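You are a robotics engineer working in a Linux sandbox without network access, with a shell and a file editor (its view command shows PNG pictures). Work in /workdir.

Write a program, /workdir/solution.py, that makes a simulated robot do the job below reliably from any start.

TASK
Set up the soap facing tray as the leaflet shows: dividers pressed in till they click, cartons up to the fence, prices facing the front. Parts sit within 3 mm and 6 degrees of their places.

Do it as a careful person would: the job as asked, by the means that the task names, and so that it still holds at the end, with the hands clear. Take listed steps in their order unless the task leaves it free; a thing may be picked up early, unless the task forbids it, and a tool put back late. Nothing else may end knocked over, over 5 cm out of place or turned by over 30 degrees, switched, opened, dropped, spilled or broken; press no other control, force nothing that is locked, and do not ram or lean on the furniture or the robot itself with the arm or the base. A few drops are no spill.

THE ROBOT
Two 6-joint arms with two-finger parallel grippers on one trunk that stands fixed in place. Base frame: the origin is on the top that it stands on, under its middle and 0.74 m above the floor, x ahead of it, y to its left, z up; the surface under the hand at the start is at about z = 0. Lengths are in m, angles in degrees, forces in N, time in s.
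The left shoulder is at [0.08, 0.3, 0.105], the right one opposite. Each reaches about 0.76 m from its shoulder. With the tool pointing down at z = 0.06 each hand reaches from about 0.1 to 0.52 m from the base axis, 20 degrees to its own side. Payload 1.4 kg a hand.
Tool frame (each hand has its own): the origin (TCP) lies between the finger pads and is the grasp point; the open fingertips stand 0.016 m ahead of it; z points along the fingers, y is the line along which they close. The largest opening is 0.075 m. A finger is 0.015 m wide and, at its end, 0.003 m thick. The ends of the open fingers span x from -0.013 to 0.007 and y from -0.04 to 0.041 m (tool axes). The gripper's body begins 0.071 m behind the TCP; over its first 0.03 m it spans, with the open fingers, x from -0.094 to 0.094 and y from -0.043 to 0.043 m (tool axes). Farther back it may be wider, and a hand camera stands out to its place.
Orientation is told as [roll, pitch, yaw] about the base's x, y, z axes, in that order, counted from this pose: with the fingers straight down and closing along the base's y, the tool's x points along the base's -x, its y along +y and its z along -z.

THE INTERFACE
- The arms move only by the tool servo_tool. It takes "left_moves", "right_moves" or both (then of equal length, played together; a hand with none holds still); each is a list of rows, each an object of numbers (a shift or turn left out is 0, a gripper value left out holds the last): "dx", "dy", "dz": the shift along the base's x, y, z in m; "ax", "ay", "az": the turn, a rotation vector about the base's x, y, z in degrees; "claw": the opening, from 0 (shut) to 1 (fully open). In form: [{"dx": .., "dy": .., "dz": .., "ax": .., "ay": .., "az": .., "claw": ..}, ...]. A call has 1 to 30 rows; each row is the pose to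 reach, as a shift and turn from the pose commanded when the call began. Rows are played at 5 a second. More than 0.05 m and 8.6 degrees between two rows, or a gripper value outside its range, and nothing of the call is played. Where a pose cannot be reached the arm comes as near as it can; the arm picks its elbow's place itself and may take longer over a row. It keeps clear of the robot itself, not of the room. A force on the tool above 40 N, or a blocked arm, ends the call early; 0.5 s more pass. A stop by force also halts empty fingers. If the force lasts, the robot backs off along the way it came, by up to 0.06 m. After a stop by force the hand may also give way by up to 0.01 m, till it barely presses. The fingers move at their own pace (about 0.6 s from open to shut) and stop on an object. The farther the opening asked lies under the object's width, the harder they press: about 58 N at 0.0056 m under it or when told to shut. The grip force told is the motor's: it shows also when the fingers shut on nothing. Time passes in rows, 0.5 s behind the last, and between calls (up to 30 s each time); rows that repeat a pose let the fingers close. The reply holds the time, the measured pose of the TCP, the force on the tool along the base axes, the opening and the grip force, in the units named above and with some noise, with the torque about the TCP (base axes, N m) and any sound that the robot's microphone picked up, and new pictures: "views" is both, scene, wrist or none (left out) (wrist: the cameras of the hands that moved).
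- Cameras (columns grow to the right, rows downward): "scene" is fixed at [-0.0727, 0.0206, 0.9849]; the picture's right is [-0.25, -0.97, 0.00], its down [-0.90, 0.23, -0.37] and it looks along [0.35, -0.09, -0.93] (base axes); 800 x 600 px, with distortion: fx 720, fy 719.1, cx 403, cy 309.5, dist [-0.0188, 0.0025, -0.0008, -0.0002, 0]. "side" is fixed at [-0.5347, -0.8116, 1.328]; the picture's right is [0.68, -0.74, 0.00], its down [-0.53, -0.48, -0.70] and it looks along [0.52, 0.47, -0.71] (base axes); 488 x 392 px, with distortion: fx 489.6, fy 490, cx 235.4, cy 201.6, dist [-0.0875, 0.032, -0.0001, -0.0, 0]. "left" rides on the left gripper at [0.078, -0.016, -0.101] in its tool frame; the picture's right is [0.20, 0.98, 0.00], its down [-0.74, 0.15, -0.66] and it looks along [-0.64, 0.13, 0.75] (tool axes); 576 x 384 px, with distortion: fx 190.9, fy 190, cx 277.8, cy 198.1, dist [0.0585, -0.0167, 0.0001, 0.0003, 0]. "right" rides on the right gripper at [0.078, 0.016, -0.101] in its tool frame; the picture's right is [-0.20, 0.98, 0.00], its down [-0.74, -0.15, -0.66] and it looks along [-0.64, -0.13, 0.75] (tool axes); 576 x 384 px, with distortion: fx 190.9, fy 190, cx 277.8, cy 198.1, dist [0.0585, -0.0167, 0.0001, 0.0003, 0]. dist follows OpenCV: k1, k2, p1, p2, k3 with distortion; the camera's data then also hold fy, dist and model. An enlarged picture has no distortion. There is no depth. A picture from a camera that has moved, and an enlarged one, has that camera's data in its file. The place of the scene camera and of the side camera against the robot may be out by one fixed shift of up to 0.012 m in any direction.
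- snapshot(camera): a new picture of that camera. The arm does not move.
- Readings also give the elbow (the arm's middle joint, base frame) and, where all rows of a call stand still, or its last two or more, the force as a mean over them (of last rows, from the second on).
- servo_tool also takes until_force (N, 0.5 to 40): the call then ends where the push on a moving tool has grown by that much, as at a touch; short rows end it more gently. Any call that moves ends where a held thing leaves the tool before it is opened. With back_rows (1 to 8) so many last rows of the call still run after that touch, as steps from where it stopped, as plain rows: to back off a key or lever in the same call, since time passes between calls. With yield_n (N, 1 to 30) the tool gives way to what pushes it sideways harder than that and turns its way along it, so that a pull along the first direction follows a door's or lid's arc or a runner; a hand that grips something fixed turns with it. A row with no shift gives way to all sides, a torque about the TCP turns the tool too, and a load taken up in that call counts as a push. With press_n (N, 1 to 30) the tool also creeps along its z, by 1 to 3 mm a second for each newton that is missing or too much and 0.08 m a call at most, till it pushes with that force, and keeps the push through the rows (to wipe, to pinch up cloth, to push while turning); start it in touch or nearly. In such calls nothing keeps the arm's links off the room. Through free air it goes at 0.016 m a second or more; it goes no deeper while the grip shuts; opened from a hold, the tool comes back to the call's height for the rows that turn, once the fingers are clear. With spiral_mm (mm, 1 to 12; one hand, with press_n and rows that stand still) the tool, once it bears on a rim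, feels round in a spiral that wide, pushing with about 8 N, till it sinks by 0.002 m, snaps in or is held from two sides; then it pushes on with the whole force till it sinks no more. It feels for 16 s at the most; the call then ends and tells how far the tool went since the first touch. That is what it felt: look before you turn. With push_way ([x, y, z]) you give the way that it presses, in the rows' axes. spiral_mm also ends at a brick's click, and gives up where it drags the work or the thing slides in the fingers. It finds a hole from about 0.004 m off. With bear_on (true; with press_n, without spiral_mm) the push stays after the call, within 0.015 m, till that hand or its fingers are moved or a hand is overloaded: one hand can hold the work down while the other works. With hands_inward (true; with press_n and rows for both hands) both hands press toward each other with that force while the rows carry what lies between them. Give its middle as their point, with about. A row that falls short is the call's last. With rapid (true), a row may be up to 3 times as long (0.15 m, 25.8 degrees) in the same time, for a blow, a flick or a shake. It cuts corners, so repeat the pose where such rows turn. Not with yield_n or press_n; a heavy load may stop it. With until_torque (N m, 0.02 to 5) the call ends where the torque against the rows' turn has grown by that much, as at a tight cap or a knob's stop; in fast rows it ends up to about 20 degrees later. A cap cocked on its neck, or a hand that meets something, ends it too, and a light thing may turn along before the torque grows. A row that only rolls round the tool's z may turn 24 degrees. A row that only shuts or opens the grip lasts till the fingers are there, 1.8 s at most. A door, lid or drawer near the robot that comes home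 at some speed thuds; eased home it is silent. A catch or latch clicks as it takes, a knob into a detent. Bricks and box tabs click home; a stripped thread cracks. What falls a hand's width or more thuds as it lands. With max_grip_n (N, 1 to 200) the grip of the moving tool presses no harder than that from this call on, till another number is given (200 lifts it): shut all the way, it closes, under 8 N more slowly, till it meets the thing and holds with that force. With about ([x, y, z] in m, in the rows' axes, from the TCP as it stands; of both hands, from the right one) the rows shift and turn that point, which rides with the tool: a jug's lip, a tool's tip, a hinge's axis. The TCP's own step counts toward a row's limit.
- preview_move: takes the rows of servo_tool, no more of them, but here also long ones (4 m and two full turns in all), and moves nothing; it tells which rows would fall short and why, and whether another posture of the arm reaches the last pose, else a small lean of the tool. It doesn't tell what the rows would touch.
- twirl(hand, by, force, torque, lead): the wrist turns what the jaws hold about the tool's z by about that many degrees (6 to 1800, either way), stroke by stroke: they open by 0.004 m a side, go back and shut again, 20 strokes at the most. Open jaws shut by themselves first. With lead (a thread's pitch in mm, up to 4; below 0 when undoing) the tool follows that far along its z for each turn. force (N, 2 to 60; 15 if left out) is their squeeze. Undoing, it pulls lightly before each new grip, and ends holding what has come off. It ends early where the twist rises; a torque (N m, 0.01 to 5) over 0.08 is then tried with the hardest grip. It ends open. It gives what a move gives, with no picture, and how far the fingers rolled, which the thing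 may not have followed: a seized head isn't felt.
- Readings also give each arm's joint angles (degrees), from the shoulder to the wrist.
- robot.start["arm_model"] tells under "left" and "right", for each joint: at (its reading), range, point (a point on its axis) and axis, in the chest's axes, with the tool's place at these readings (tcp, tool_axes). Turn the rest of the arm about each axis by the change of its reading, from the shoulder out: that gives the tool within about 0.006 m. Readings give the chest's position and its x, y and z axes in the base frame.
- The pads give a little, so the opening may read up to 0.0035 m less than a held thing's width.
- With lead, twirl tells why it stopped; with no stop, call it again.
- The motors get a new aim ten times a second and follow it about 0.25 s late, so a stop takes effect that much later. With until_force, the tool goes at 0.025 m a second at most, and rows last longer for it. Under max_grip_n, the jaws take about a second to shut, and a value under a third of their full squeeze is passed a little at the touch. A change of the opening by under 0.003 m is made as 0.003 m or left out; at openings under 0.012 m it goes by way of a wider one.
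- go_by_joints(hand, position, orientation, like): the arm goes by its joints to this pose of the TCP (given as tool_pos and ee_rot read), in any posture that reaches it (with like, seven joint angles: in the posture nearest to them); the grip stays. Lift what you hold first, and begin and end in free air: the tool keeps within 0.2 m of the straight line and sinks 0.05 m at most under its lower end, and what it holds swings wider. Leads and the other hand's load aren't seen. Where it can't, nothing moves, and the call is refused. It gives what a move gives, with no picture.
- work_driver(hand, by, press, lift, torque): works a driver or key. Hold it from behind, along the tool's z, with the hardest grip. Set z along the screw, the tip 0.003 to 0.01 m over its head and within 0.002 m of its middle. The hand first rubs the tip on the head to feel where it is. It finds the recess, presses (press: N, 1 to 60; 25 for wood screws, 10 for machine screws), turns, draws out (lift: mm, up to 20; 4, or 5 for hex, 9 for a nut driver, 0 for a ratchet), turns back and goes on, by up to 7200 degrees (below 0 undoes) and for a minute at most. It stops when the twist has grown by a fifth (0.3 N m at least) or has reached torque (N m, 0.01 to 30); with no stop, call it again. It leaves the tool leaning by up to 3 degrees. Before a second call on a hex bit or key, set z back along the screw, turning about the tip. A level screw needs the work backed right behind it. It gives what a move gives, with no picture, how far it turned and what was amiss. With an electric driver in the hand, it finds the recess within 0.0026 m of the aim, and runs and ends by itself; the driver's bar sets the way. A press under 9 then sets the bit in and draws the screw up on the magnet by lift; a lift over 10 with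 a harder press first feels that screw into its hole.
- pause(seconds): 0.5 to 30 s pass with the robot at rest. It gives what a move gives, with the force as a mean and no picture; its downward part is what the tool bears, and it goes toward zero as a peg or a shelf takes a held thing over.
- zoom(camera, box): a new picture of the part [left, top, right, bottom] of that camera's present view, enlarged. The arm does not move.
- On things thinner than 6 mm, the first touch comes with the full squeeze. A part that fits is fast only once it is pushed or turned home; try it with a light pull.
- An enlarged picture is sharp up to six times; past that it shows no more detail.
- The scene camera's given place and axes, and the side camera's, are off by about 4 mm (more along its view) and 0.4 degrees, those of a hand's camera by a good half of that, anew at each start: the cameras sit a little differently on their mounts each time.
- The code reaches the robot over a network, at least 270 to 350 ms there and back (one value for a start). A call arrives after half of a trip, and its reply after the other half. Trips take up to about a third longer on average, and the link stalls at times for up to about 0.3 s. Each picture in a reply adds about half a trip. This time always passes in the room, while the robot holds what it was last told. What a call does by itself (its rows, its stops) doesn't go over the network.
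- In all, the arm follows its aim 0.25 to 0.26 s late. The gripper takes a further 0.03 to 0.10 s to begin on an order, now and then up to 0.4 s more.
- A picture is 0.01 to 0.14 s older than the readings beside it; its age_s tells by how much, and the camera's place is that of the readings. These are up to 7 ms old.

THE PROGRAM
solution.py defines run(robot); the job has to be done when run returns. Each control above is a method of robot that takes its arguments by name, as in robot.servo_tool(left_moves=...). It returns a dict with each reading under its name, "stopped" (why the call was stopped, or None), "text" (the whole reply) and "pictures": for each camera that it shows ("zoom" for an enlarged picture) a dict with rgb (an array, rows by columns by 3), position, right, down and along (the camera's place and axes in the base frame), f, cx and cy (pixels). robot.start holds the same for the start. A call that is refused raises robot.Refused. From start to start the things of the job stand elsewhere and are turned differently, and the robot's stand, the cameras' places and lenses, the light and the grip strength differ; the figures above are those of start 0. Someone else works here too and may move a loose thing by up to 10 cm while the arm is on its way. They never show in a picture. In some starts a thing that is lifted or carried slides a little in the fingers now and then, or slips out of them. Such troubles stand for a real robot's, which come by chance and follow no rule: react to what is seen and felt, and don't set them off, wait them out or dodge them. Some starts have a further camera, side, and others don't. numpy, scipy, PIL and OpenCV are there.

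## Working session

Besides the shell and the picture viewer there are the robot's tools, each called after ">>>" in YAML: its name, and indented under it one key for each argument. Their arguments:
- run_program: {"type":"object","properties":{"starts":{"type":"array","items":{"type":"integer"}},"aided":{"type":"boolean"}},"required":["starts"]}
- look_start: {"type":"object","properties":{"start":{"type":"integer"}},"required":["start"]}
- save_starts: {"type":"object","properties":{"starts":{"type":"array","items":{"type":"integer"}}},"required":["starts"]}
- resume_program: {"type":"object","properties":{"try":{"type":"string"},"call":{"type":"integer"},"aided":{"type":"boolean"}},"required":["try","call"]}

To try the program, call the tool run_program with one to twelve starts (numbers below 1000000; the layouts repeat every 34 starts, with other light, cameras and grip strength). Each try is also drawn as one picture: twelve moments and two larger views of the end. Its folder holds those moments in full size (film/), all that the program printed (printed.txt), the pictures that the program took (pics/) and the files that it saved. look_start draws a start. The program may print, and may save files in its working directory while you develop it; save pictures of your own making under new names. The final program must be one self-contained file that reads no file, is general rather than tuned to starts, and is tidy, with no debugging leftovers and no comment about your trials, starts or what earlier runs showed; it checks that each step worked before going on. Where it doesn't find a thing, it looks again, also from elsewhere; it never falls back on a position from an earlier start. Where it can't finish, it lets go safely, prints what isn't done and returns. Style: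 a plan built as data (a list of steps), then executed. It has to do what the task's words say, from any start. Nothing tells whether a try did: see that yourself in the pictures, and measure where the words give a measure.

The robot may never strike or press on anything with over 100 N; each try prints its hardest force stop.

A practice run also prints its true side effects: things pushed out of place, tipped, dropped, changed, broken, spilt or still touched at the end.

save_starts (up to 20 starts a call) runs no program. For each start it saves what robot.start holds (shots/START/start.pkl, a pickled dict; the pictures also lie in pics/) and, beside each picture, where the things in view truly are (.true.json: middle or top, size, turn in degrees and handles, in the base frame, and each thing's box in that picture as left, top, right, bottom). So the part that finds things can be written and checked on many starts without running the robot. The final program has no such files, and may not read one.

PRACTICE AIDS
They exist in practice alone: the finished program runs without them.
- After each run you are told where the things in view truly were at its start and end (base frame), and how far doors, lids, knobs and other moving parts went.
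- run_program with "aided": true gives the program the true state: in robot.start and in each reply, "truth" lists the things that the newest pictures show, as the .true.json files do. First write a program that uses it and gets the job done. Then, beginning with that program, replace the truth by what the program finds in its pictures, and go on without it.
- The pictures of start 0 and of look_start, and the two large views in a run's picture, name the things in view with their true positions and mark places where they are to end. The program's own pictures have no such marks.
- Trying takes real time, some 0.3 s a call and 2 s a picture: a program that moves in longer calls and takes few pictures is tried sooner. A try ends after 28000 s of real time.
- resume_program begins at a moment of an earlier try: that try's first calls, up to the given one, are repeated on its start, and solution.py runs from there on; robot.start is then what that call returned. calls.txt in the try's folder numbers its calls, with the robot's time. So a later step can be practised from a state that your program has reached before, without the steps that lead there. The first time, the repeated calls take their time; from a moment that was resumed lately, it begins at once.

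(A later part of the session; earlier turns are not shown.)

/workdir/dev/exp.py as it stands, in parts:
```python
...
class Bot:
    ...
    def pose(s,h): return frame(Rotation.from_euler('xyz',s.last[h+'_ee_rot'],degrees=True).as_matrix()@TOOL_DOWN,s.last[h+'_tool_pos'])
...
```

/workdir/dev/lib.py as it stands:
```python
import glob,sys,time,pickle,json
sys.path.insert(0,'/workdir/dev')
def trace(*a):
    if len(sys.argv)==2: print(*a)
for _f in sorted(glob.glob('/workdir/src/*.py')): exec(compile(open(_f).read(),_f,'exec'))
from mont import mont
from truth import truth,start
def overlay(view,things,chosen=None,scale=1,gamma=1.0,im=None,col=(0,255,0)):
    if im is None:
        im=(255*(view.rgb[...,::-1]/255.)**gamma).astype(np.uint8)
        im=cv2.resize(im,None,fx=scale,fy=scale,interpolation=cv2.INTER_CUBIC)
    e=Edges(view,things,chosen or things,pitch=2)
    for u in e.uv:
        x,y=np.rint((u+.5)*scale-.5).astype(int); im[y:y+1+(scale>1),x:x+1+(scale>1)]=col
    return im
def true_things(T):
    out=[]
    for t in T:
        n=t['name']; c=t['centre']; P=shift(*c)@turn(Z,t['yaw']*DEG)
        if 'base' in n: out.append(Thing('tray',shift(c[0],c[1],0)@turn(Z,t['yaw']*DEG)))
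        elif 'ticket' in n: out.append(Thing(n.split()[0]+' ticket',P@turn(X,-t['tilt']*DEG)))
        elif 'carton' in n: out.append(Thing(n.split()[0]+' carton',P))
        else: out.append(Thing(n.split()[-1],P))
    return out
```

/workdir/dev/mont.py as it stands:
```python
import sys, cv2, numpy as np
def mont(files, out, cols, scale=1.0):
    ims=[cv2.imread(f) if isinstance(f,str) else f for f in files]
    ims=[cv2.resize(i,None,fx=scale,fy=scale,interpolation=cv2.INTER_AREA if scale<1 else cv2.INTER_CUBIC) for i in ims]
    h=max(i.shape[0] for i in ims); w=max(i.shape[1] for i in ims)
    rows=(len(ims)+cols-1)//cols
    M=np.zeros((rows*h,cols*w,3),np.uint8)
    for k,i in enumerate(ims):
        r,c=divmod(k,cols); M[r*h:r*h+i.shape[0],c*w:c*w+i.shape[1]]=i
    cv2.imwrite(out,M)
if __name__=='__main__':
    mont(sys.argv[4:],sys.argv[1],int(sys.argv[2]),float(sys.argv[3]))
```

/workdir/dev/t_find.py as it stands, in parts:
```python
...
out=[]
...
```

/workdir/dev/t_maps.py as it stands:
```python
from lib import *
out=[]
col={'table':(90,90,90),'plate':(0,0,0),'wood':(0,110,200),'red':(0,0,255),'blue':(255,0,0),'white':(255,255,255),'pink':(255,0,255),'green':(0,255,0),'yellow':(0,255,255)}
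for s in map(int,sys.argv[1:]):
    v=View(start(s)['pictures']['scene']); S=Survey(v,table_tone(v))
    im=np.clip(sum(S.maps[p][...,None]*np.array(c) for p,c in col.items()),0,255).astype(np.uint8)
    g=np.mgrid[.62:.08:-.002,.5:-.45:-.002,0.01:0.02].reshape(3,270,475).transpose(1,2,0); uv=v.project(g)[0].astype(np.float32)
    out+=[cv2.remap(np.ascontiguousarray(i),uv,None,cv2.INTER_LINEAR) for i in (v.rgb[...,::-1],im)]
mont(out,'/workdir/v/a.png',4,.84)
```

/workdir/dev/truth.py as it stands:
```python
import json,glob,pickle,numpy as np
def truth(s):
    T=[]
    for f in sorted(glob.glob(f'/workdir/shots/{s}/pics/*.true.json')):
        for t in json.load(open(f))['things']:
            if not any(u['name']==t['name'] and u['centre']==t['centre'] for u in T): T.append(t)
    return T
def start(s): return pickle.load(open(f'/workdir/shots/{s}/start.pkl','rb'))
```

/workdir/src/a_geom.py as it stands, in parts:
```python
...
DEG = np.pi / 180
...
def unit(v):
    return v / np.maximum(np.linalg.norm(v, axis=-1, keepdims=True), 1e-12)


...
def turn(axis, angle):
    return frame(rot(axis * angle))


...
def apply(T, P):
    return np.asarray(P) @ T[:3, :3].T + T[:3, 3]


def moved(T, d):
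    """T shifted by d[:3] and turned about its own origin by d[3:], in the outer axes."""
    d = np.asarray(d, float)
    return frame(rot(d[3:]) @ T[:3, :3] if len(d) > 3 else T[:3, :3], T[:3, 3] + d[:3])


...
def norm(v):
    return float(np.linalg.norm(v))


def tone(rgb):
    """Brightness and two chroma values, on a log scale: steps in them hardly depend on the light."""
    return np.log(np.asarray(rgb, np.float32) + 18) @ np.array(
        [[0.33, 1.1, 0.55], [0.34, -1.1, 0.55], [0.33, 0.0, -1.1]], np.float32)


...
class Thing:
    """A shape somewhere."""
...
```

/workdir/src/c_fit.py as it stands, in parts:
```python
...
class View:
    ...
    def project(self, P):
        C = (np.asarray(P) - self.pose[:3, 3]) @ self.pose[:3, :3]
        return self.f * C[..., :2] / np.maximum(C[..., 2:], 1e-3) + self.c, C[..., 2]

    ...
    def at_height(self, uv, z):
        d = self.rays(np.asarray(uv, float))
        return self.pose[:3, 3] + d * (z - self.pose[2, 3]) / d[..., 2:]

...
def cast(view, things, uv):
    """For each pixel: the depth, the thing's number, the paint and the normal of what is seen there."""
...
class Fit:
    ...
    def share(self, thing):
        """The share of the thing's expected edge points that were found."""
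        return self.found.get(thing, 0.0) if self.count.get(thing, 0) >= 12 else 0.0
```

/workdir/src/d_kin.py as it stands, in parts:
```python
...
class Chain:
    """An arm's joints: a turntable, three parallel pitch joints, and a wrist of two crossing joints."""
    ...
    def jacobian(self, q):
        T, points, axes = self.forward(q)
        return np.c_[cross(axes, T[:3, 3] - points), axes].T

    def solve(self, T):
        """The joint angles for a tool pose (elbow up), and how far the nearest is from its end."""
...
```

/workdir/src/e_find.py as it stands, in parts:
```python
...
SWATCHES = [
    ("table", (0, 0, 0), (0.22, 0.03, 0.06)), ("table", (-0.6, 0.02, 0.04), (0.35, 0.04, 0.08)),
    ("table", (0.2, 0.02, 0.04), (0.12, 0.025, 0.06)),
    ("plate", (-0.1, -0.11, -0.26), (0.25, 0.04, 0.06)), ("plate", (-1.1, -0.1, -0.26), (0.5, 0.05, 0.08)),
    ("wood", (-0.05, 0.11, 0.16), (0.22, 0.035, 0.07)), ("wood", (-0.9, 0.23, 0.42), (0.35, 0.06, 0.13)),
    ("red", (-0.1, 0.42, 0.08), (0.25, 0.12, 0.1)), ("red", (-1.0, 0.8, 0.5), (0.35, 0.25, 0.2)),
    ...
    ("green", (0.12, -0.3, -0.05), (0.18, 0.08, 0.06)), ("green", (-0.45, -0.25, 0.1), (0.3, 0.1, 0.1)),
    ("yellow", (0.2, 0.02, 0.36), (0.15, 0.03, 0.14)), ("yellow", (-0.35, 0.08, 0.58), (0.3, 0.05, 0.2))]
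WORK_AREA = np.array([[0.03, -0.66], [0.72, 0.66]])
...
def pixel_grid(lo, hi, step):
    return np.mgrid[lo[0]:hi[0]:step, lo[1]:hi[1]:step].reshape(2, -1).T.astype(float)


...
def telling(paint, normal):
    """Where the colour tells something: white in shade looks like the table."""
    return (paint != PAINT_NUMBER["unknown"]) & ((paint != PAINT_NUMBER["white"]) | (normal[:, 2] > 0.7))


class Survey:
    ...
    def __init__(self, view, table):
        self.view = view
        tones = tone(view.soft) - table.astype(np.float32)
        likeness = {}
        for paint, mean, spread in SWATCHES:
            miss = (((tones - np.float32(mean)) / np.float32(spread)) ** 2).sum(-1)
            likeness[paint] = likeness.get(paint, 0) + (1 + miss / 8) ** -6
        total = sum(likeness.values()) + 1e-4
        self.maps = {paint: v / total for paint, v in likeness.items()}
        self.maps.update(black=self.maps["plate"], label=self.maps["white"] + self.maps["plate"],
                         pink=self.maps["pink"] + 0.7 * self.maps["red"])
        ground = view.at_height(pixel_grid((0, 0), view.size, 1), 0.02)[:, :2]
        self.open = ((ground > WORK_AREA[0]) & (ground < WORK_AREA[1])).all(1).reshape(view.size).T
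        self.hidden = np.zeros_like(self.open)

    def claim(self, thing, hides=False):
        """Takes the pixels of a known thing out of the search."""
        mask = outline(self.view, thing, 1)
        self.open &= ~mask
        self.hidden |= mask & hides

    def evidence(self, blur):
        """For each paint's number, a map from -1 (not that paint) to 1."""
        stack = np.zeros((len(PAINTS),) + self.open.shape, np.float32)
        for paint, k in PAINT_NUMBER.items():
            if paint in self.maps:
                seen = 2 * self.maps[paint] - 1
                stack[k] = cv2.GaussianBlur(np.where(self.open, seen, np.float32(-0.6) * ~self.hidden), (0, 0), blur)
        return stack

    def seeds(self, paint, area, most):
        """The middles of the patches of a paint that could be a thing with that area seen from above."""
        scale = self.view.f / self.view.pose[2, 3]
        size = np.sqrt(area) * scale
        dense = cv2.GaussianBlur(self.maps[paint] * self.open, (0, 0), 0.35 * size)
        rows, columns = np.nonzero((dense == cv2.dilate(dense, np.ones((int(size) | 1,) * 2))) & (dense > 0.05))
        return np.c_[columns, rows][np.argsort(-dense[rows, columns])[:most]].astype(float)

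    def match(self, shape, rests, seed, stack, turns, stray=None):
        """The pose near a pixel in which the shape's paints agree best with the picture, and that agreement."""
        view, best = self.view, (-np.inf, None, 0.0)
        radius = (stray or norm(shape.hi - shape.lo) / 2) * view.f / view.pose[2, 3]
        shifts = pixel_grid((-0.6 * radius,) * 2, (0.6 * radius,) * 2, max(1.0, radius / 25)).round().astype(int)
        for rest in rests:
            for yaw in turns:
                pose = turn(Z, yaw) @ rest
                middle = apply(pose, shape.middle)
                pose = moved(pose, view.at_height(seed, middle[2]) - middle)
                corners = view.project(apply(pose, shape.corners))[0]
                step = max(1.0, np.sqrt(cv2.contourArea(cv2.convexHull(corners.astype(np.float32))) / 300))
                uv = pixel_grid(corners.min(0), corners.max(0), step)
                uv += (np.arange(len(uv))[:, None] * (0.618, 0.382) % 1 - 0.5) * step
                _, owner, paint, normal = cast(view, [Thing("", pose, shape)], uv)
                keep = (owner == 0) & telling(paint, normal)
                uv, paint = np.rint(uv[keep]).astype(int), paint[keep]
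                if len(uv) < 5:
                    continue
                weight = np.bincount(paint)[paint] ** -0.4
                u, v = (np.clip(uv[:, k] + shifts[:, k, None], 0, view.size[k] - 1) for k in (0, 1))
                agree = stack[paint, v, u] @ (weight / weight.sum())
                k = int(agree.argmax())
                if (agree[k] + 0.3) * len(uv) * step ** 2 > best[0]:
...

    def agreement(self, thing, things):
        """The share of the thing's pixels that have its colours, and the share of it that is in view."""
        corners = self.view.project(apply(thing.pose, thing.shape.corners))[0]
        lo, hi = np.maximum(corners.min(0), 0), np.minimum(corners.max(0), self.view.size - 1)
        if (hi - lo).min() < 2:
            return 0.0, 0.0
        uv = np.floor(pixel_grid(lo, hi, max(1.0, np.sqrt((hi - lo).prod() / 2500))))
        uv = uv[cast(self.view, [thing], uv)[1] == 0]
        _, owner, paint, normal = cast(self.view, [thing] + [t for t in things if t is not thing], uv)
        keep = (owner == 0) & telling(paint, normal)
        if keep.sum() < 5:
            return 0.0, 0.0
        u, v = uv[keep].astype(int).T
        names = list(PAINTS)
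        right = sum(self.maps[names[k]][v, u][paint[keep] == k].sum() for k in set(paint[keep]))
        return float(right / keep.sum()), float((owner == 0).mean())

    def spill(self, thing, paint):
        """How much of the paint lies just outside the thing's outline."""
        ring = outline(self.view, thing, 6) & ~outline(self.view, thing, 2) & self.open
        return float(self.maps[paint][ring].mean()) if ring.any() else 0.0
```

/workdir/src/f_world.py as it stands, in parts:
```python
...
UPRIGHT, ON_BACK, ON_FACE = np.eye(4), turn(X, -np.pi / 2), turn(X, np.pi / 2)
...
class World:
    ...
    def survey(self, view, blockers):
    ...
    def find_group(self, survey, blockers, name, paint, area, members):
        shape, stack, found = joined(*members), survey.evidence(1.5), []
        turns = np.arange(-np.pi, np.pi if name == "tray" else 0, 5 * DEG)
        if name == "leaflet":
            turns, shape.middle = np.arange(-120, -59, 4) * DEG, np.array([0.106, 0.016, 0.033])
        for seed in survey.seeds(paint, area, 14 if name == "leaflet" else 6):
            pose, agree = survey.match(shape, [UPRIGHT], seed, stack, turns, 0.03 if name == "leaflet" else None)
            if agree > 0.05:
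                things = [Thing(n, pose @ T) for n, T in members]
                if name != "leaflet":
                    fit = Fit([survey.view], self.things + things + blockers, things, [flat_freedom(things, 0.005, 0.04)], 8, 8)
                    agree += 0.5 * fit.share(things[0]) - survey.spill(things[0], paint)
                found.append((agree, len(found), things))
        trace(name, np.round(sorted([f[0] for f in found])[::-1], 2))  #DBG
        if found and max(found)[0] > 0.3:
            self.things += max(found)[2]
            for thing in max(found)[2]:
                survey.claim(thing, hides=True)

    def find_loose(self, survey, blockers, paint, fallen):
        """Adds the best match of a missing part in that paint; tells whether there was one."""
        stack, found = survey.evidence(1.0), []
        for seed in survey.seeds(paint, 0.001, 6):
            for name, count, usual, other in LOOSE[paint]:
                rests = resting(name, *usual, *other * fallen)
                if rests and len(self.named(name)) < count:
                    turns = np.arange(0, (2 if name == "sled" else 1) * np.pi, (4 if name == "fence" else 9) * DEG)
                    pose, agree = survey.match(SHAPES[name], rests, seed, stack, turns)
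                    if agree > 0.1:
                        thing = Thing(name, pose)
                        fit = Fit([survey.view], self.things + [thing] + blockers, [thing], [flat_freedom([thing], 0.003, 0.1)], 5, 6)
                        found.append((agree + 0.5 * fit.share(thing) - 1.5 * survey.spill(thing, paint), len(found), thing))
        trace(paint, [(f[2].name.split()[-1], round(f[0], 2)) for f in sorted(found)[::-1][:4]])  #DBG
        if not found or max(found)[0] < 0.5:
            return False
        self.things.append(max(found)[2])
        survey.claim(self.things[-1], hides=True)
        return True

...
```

View /workdir/v/a.png

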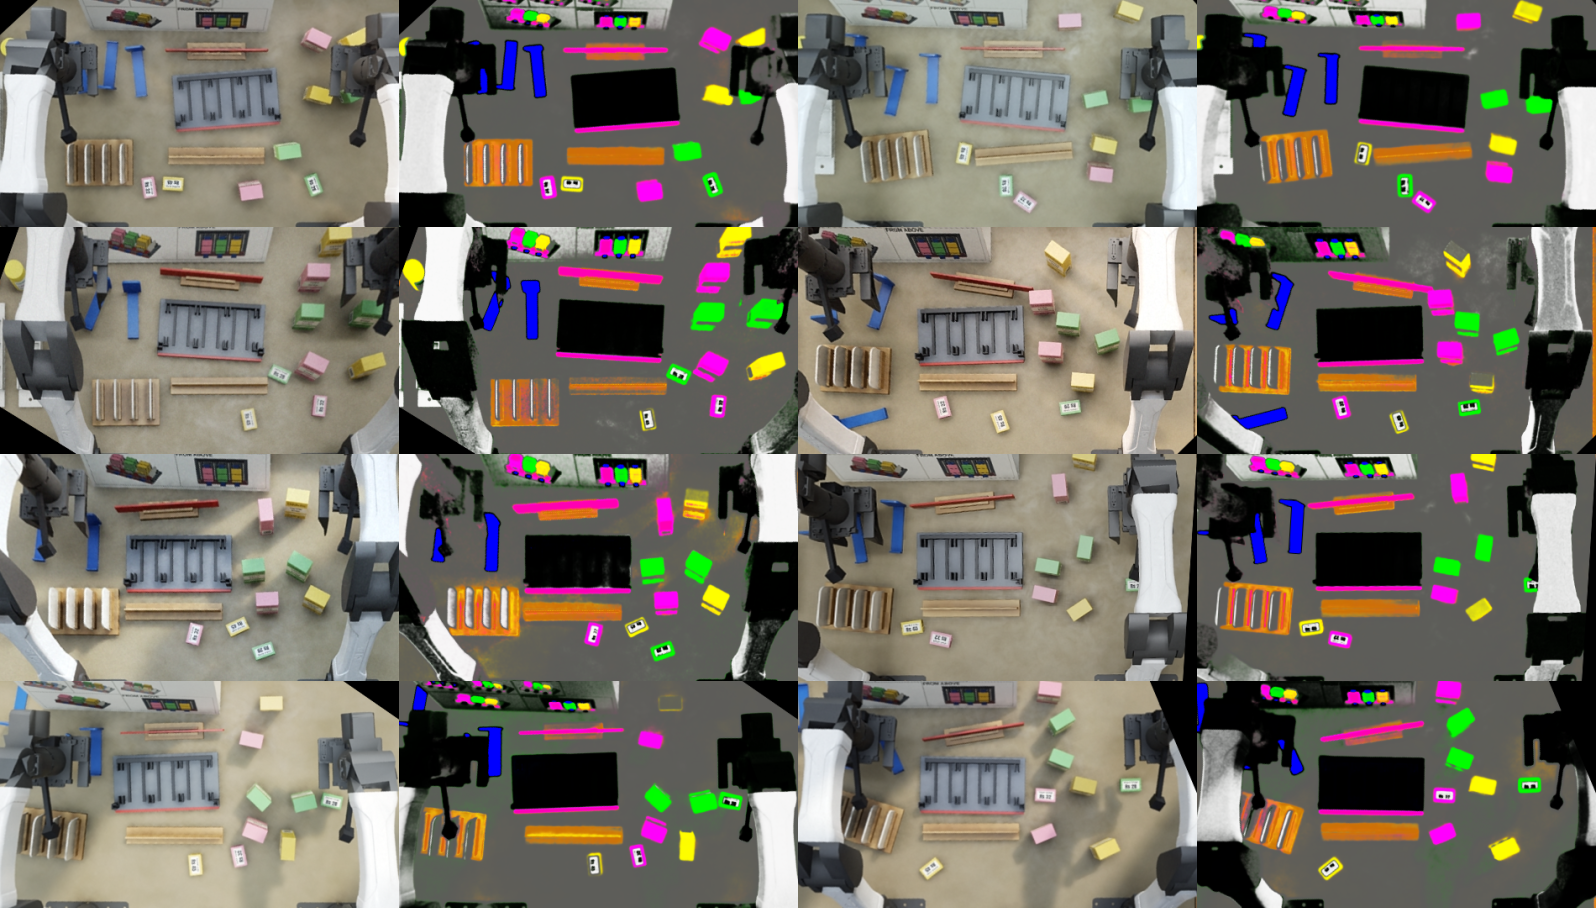

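```bash
cd /workdir; python - <<'E'
s=open('src/e_find.py').read()
old=s[s.index("        tones = tone(view.soft) - table"):s.index("        self.maps.update(black")]
new='''        tones = tone(view.soft) - table.astype(np.float32)
        coarse = cv2.resize(tones, None, fx=0.125, fy=0.125, interpolation=cv2.INTER_NEAREST)
        bare = self.classify(coarse)["table"][..., None] ** 2
        blur = 0.045 * view.f / view.pose[2, 3] / 8
        light = cv2.GaussianBlur(coarse * bare, (0, 0), blur) / (cv2.GaussianBlur(bare, (0, 0), blur)[..., None] + 0.05)
        self.maps = self.classify(tones - cv2.resize(light * np.float32((0.5, 1, 1)), tuple(view.size)))
'''
s=s.replace(old,new)
s=s.replace('''    def claim(self''','''    @staticmethod
    def classify(tones):
        likeness = {}
        for paint, mean, spread in SWATCHES:
            miss = cv2.transform(np.square((tones - np.float32(mean)) / np.float32(spread)), np.ones((1, 3), np.float32))
            likeness[paint] = likeness.get(paint, 0) + 1 / np.square(np.square(1 + miss / 6))
        total = sum(likeness.values()) + np.float32(1e-3)
        return {paint: v / total for paint, v in likeness.items()}

    def claim(self''')
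s=s.replace('pink=self.maps["pink"] + 0.7 * self.maps["red"])','pink=self.maps["pink"] + 0.7 * self.maps["red"], red=self.maps["red"] + 0.6 * self.maps["pink"])')
s=s.replace('''("table", (0, 0, 0), (0.22, 0.03, 0.06)), ("table", (-0.6, 0.02, 0.04), (0.35, 0.04, 0.08)),
    ("table", (0.2, 0.02, 0.04), (0.12, 0.025, 0.06)),''','''("table", (0, 0, 0), (0.15, 0.025, 0.045)), ("table", (-0.55, 0.02, 0.04), (0.3, 0.035, 0.07)),''')
s=s.replace('''("yellow", (0.2, 0.02, 0.36), (0.15, 0.03, 0.14)),''','''("yellow", (0.3, -0.01, 0.12), (0.1, 0.025, 0.06)),
    ("yellow", (0.2, 0.02, 0.36), (0.15, 0.03, 0.14)),''')
s=s.replace("(dense > 0.05)","(dense > 0.03)")
open('src/e_find.py','w').write(s)
E
python dev/t_find.py 12 | grep -v -E "^(blue|pink|green)"; python dev/t_find.py 28 | grep -v -E "^(blue|pink|green)";  python dev/t_maps.py 1 9 12 16 28 23 33 2
```

```text
tray [1.22 0.09]
leaflet [0.69 0.13]
stand [0.83 0.78]
rack [-0.46]
rail [-0.02 -0.07 -0.12]
white []
yellow [('carton', 0.94), ('carton', 0.61), ('carton', 0.37), ('ticket', -0.25)]
yellow [('carton', 0.61), ('ticket', 0.57), ('carton', 0.37), ('ticket', -0.25)]
yellow [('ticket', 0.57)]
12 11s [0.16 0.07] -92  MISS sled(0.0) MISS divider(1.0) MISS divider(1.0) no rack no rail
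tray [1.22]
leaflet [0.74 0.4  0.27 0.07]
stand [0.76 0.75 0.74]
rack [ 0.29 -0.47 -0.5 ]
rail [ 0.57  0.19 -0.15 -0.18]
white []
yellow [('carton', 1.16), ('carton', 0.43), ('carton', -0.16), ('carton', -0.24)]
yellow [('carton', 0.43), ('carton', -0.16), ('carton', -0.24), ('carton', -0.34)]
28 10s [ 0.18 -0.  ] -92  MISS sled(0.1) MISS yellow ticket(1.0) MISS yellow carton(1.0) MISS divider(0.7) MISS divider(1.0) MISS divider(1.0) no rack
```

View /workdir/v/a.png

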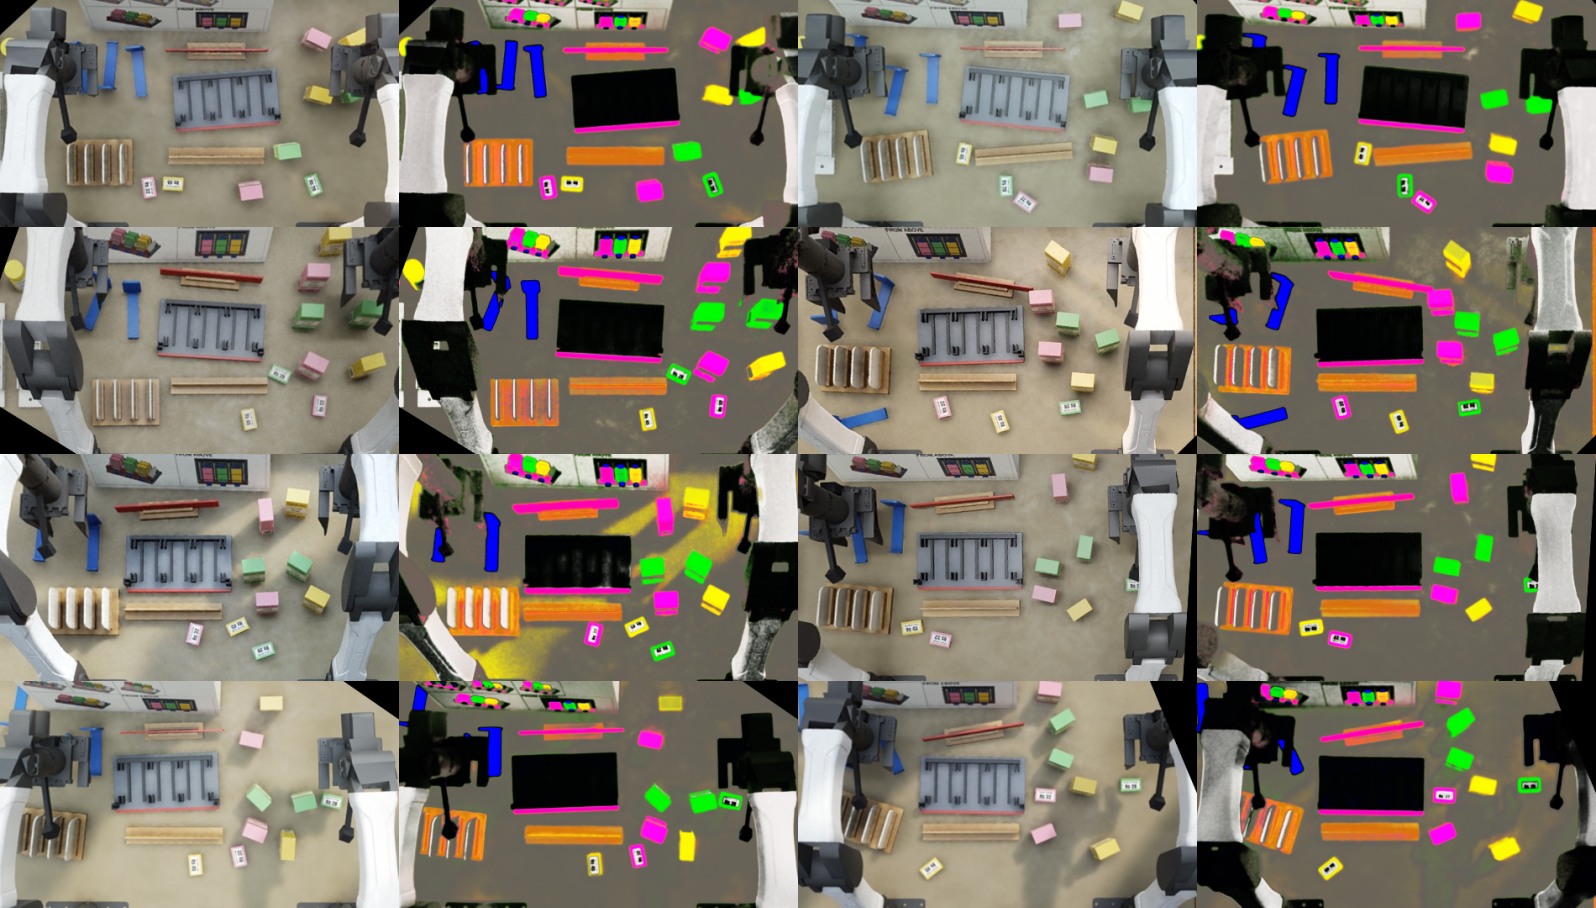

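```bash
cd /workdir; python - <<'E'
s=open('src/e_find.py').read()
a=s.index("        self.maps.update(black"); b=s.index("        ground = view.at_height")
s=s[:a]+'''        m = self.maps
        m.update(black=m["plate"], label=m["white"] + m["plate"], pink=m["pink"] + 0.7 * m["red"],
                 red=m["red"] + 0.6 * m["pink"], wood=m["wood"] + 0.6 * m["red"] + 0.2 * m["yellow"])
'''+s[b:]
a=s.index("    def evidence(self"); b=s.index("    def agreement(self")
s=s[:a]+'''    def evidence(self, blur):
        """For each paint's number, its map with the claimed pixels taken out."""
        stack = np.zeros((len(PAINTS),) + self.open.shape, np.float32)
        for paint, seen in self.maps.items():
            stack[PAINT_NUMBER[paint]] = cv2.GaussianBlur(np.where(self.open, seen, np.float32(0.25) * self.hidden), (0, 0), blur)
        return stack

    def seeds(self, paint, area, most):
        """The middles of the patches of a paint that could be a thing with that area seen from above."""
        size = np.sqrt(area) * self.view.f / self.view.pose[2, 3]
        seen = self.maps[paint] * self.open
        dense = cv2.GaussianBlur(seen, (0, 0), 0.35 * size) - 0.8 * cv2.blur(seen, (int(2.5 * size),) * 2)
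        rows, columns = np.nonzero((dense == cv2.dilate(dense, np.ones((int(0.8 * size) | 1,) * 2))) & (dense > 0.03))
        return np.c_[columns, rows][np.argsort(-dense[rows, columns])[:most]].astype(float)

    def contrast(self, shape, pose, paint, stack, shifts):
        """For each shift in pixels: how much more of its paints there is on the shape than round it. And its area."""
        view = self.view
        corners = cv2.convexHull(view.project(apply(pose, shape.corners))[0].astype(np.float32))[:, 0]
        rim = 0.007 * view.f / view.pose[2, 3]
        step = max(1.0, np.sqrt((cv2.contourArea(corners) + rim * cv2.arcLength(corners, True)) / 450))
        uv = pixel_grid(corners.min(0) - rim, corners.max(0) + rim, step)
        uv += (np.arange(len(uv))[:, None] * (0.618, 0.382) % 1 - 0.5) * step
        outward = unit(np.roll(corners, -1, 0) - corners)[:, ::-1] * (1, -1)
        uv = uv[(uv @ outward.T - (corners * outward).sum(1)).max(1) < rim]
        _, owner, paints, normal = cast(view, [Thing("", pose, shape)], uv)
        inside, ring = (owner == 0) & telling(paints, normal), owner < 0
        if inside.sum() < 5:
            return np.zeros(len(shifts)), 0.0
        weight = inside * np.maximum(np.bincount(paints, inside)[paints], 1) ** -0.3
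        weight = weight / weight.sum() - 0.7 * ring / max(ring.sum(), 1)
        paints[ring] = PAINT_NUMBER[paint]
        u, v = (np.clip(np.rint(uv[:, k]).astype(int) + shifts[:, k, None], 0, view.size[k] - 1) for k in (0, 1))
        return stack[paints, v, u] @ weight, (owner == 0).sum() * step ** 2

    def match(self, shape, paint, rests, seed, stack, turns, stray=None):
        """The pose near a pixel in which the shape stands out best, and its contrast there."""
        view = self.view

        def best_of(seed, reach, poses):
            shifts = pixel_grid((-reach,) * 2, (reach + 0.1,) * 2, max(1.0, reach / 9)).round().astype(int)
            results = []
            for pose in poses:
                middle = apply(pose, shape.middle)
                values, area = self.contrast(shape, moved(pose, view.at_height(seed, middle[2]) - middle), paint, stack, shifts)
                spot = seed + shifts[values.argmax()]
                results.append((values.max() * area ** 0.25, values.max(), spot, moved(pose, view.at_height(spot, middle[2]) - middle)))
            return max(results, key=lambda r: r[0])

        reach = (stray or 0.3 * norm(shape.hi - shape.lo)) * view.f / view.pose[2, 3]
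        _, value, spot, pose = best_of(seed, reach, [turn(Z, yaw) @ rest for rest in rests for yaw in turns])
        if value > 0.1:
            nudges = np.linspace(-0.6, 0.6, 7) * (turns[1] - turns[0])
            _, value, spot, pose = best_of(spot, max(2, reach // 6), [turn(Z, a) @ pose for a in nudges])
        return pose, float(value)

'''+s[b:s.index("    def spill(self")].rstrip()+"\n"
open('src/e_find.py','w').write(s)
s=open('src/f_world.py').read()
s=s.replace('''survey.match(shape, [UPRIGHT], seed, stack, turns, 0.03 if name == "leaflet" else None)
            if agree > 0.05:''','''survey.match(shape, paint, [UPRIGHT], seed, stack, turns, 0.02 if name == "leaflet" else None)
            if agree > 0.15:''')
s=s.replace("agree += 0.5 * fit.share(things[0]) - survey.spill(things[0], paint)","agree += 0.7 * max(fit.share(t) for t in things[:2])")
s=s.replace("survey.match(SHAPES[name], rests, seed, stack, turns)\n                    if agree > 0.1:","survey.match(SHAPES[name], paint, rests, seed, stack, turns)\n                    if agree > 0.15:")
s=s.replace("agree + 0.5 * fit.share(thing) - 1.5 * survey.spill(thing, paint)","agree + 0.7 * fit.share(thing)")
s=s.replace("survey.evidence(1.5)","survey.evidence(1.0)").replace("survey.evidence(1.0), []\n        for seed in survey.seeds(paint, 0.001, 6)","survey.evidence(0.6), []\n        for seed in survey.seeds(paint, 0.001, 8)")
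s=s.replace("(4 if name == \"fence\" else 9)","(4 if name == \"fence\" else 12)").replace("0, 5 * DEG)","0, 6 * DEG)")
s=s.replace("max(found)[0] > 0.3:","max(found)[0] > (0.4 if name == \"leaflet\" else 0.65):").replace("max(found)[0] < 0.5:","max(found)[0] < 0.65:")
s=s.replace("        if found and max(found)[0] >","        SCORES.append((name, sorted([f[0] for f in found])[::-1][:1]))  #DBG\n        if found and max(found)[0] >")
s=s.replace("        self.things.append(max(found)[2])","        SCORES.append((max(found)[2].name, [max(found)[0]]))  #DBG\n        self.things.append(max(found)[2])")
open('src/f_world.py','w').write(s)
E
sed -i 's/^def trace/SCORES=[]\ndef trace/' dev/lib.py
cat >> dev/t_find.py <<'E'
for n in sorted({n for n,_ in SCORES}): print(n,np.round(sorted(s[0] for m,s in SCORES if m==n and s)[:4],2),end='; ')
print()
E
(python dev/t_find.py $(seq 0 16) > v/f1.txt & python dev/t_find.py $(seq 17 33) > v/f2.txt; wait); cat v/f1.txt v/f2.txt | sed -E 's/ MISS [a-z ]+\(0\.[0-7]\)//g' | grep -E "MISS|FALSE|no |YAW|;"
```

```text
0 12s [0.17 0.12] -89  MISS yellow ticket(1.0) FALSE sled
1 12s [0.16 0.11] -90  YAW yellow carton -6
3 12s [0.17 0.1 ] -91  YAW sled -180
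4 12s [0.16 0.15] -92  YAW tray 180
5 11s [0.16 0.1 ] -87  MISS sled(1.0)
7 12s [0.19 0.16] -92  FALSE yellow carton
8 12s [0.15 0.14] -91  MISS yellow ticket(1.0) no rail
9 12s [0.17 0.19] -91  YAW sled 179 YAW green carton 64
10 12s [0.19 0.14] -93  YAW tray 180 FALSE yellow carton
11 12s [0.18 0.08] -91  YAW sled -180
12 11s [0.16 0.07] -93  MISS yellow carton(0.8)
13 11s [0.17 0.03] -89  MISS green carton(0.8) MISS yellow ticket(1.0) YAW yellow carton 5
15 12s [0.19 0.08] -94  FALSE green carton
16 11s [0.19 0.18] -92  YAW sled 179
green carton [0.71 0.77 1.09 1.1 ]; green ticket [1.08 1.14 1.15 1.18]; leaflet [0.7  0.75 0.79 0.8 ]; pink carton [0.86 1.02 1.02 1.08]; pink ticket [0.97 1.04 1.09 1.11]; rack [0.68 0.97 1.03 1.09]; rail [0.64 0.89 0.96 1.02]; sled [0.69 0.82 0.83 0.87]; stand [0.87 1.17 1.18 1.25]; tray [1.14 1.18 1.23 1.25]; yellow carton [0.73 0.89 0.93 0.97]; yellow ticket [0.92 0.95 1.   1.12]; 
18 13s [0.2  0.12] -89  FALSE pink ticket
19 14s [0.2  0.03] -91  MISS yellow ticket(1.0) FALSE yellow ticket
21 11s [0.18 0.15] -92  YAW sled 178
22 11s [0.17 0.07] -91  YAW sled 178
23 12s [0.19 0.1 ] -90  YAW sled -179
24 11s [0.18 0.05] -88  MISS yellow ticket(1.0) FALSE yellow ticket
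25 12s [0.17 0.11] -88  YAW sled 175 YAW yellow carton 40
27 12s [0.17 0.08] -90  YAW sled 173 FALSE yellow carton
28 12s [0.18 0.  ] -91  MISS yellow ticket(1.0)
31 11s [0.19 0.13] -90  YAW sled 180 YAW green carton 21
32 12s [0.16 0.08] -92  FALSE green carton
33 13s [0.17 0.09] -92  MISS sled(1.0) MISS yellow carton(1.0) FALSE sled
green carton [0.71 0.89 0.9  0.93]; green ticket [1.01 1.02 1.07 1.15]; leaflet [0.67 0.71 0.8  0.8 ]; pink carton [0.86 0.93 1.03 1.09]; pink ticket [0.81 1.15 1.17 1.17]; rack [0.88 0.9  0.9  0.91]; rail [0.76 0.85 0.86 0.97]; sled [0.66 0.66 0.75 0.79]; stand [0.99 1.25 1.33 1.34]; tray [1.35 1.41 1.42 1.45]; yellow carton [0.7  0.77 0.81 0.94]; yellow ticket [0.67 0.67 0.86 0.87]; 
```

```bash
cd /workdir; python - <<'E'
import sys; sys.path.insert(0,'dev')
from lib import *
for run,s in (('006_start0',0),('007_start4',4)):
  L=pickle.load(open(f'runs/{run}/log.pkl','rb')); st=start(s)
  for h in ('left','right'):
    ch=Chain(st,h); A=[];B=[]; synced=False
    for r in L:
        if r['tag']=='jump' and not np.allclose(r['aim'][h],prev): synced=True
        prev=r['aim'][h]
        if r.get('stopped'): synced=False
        if synced and h+'_torque' in r and r['tag'] in('rows','jump'):
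            q=ch.solve(r['pose'][h])[0]; a=ch.solve(r['aim'][h])[0]
            A.append(a-q); B.append(ch.jacobian(q).T@np.r_[r[h+'_contact_force'],r[h+'_torque']])
    A=np.array(A);B=np.array(B)
    if len(A)>10:
        for j in range(6):
            p=np.polyfit(A[:,j],B[:,j],1); print(run,h,j,len(A),np.round(p,2),'res',np.std(B[:,j]-np.polyval(p,A[:,j])).round(3),'range',np.round(np.percentile(A[:,j],[3,97])/DEG,2))
print(np.round(ch.lo/DEG),np.round(ch.hi/DEG),np.round(ch.at/DEG),ch.points.round(3),ch.axes.round(2))
print(L[-4]['text'] if 'text' in L[-4] else '')
E
```

```text
006_start0 left 0 17 [1.45 0.01] res 0.301 range [-19.54   0.5 ]
006_start0 left 1 17 [-4.86  0.11] res 0.814 range [-10.81   5.77]
006_start0 left 2 17 [4.3  0.01] res 1.419 range [-8.88 20.78]
006_start0 left 3 17 [13.93 -0.14] res 0.925 range [-1.15  8.18]
006_start0 left 4 17 [-0.37  0.01] res 0.135 range [-9.7   1.56]
006_start0 left 5 17 [ 0.6 -0. ] res 0.089 range [-15.91   2.09]
006_start0 right 0 19 [-6.334e+01 -6.000e-02] res 0.197 range [-0.28 -0.16]
006_start0 right 1 19 [-4.32 -0.26] res 0.154 range [-0.62 -0.42]
006_start0 right 2 19 [-14.95  -0.85] res 0.173 range [0.15 0.38]
006_start0 right 3 19 [-13.31  -0.7 ] res 0.093 range [-0.33 -0.19]
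006_start0 right 4 19 [155.86   1.08] res 0.119 range [-0.43 -0.41]
006_start0 right 5 19 [-11.01  -0.  ] res 0.044 range [-0.31 -0.23]
[-148.  -88.    2.  -88.    2. -118.] [173. 118. 175.  88. 178. 118.] [ 0. 26. 73. 83. 90.  1.] [[ 0.06  -0.3    0.064]
 [ 0.08  -0.3    0.105]
 [ 0.196 -0.299  0.342]
 [ 0.447 -0.297  0.364]
 [ 0.484 -0.297  0.288]
 [ 0.444 -0.297  0.254]] [[ 0.    0.    1.  ]
 [-0.01  1.    0.  ]
 [-0.01  1.    0.  ]
 [-0.01  1.    0.  ]
 [-1.   -0.01  0.04]
 [-0.04  0.01 -1.  ]]
time_s: 35.9
left_tool_pos: [0.1991, -0.0505, 0.3051]
left_ee_rot: [-90.4, -0.8, 0.0]
left_contact_force: [-1.0, -0.4, 2.0]
left_torque: [0.11, 0.0, 0.03]
left_gripper_width: 0.0379
left_grip_force: 0.0
left_joint angles: [45.2, -17.9, 0.0, 133.6, -26.4, 45.2, 89.6]
left_elbow: [0.017, 0.3429, 0.356]
right_tool_pos: [0.2032, -0.5542, 0.1596]
right_ee_rot: [0.0, -15.7, -54.5]
right_contact_force: [1.9, -2.4, 3.0]
right_torque: [-0.03, -0.07, 0.04]
right_gripper_width: 0.0
right_grip_force: 43.1
right_joint angles: [-60.7, -0.2, 0.0, 96.2, 68.4, 88.4, -5.9]
right_elbow: [0.069, -0.3169, 0.369]
chest position: [-0.0001, 0.0002, 0.1051]
chest axes: [[1.0, 0.0, 0.0], [0.0, 1.0, 0.0], [0.0, 0.0, 1.0]]
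```

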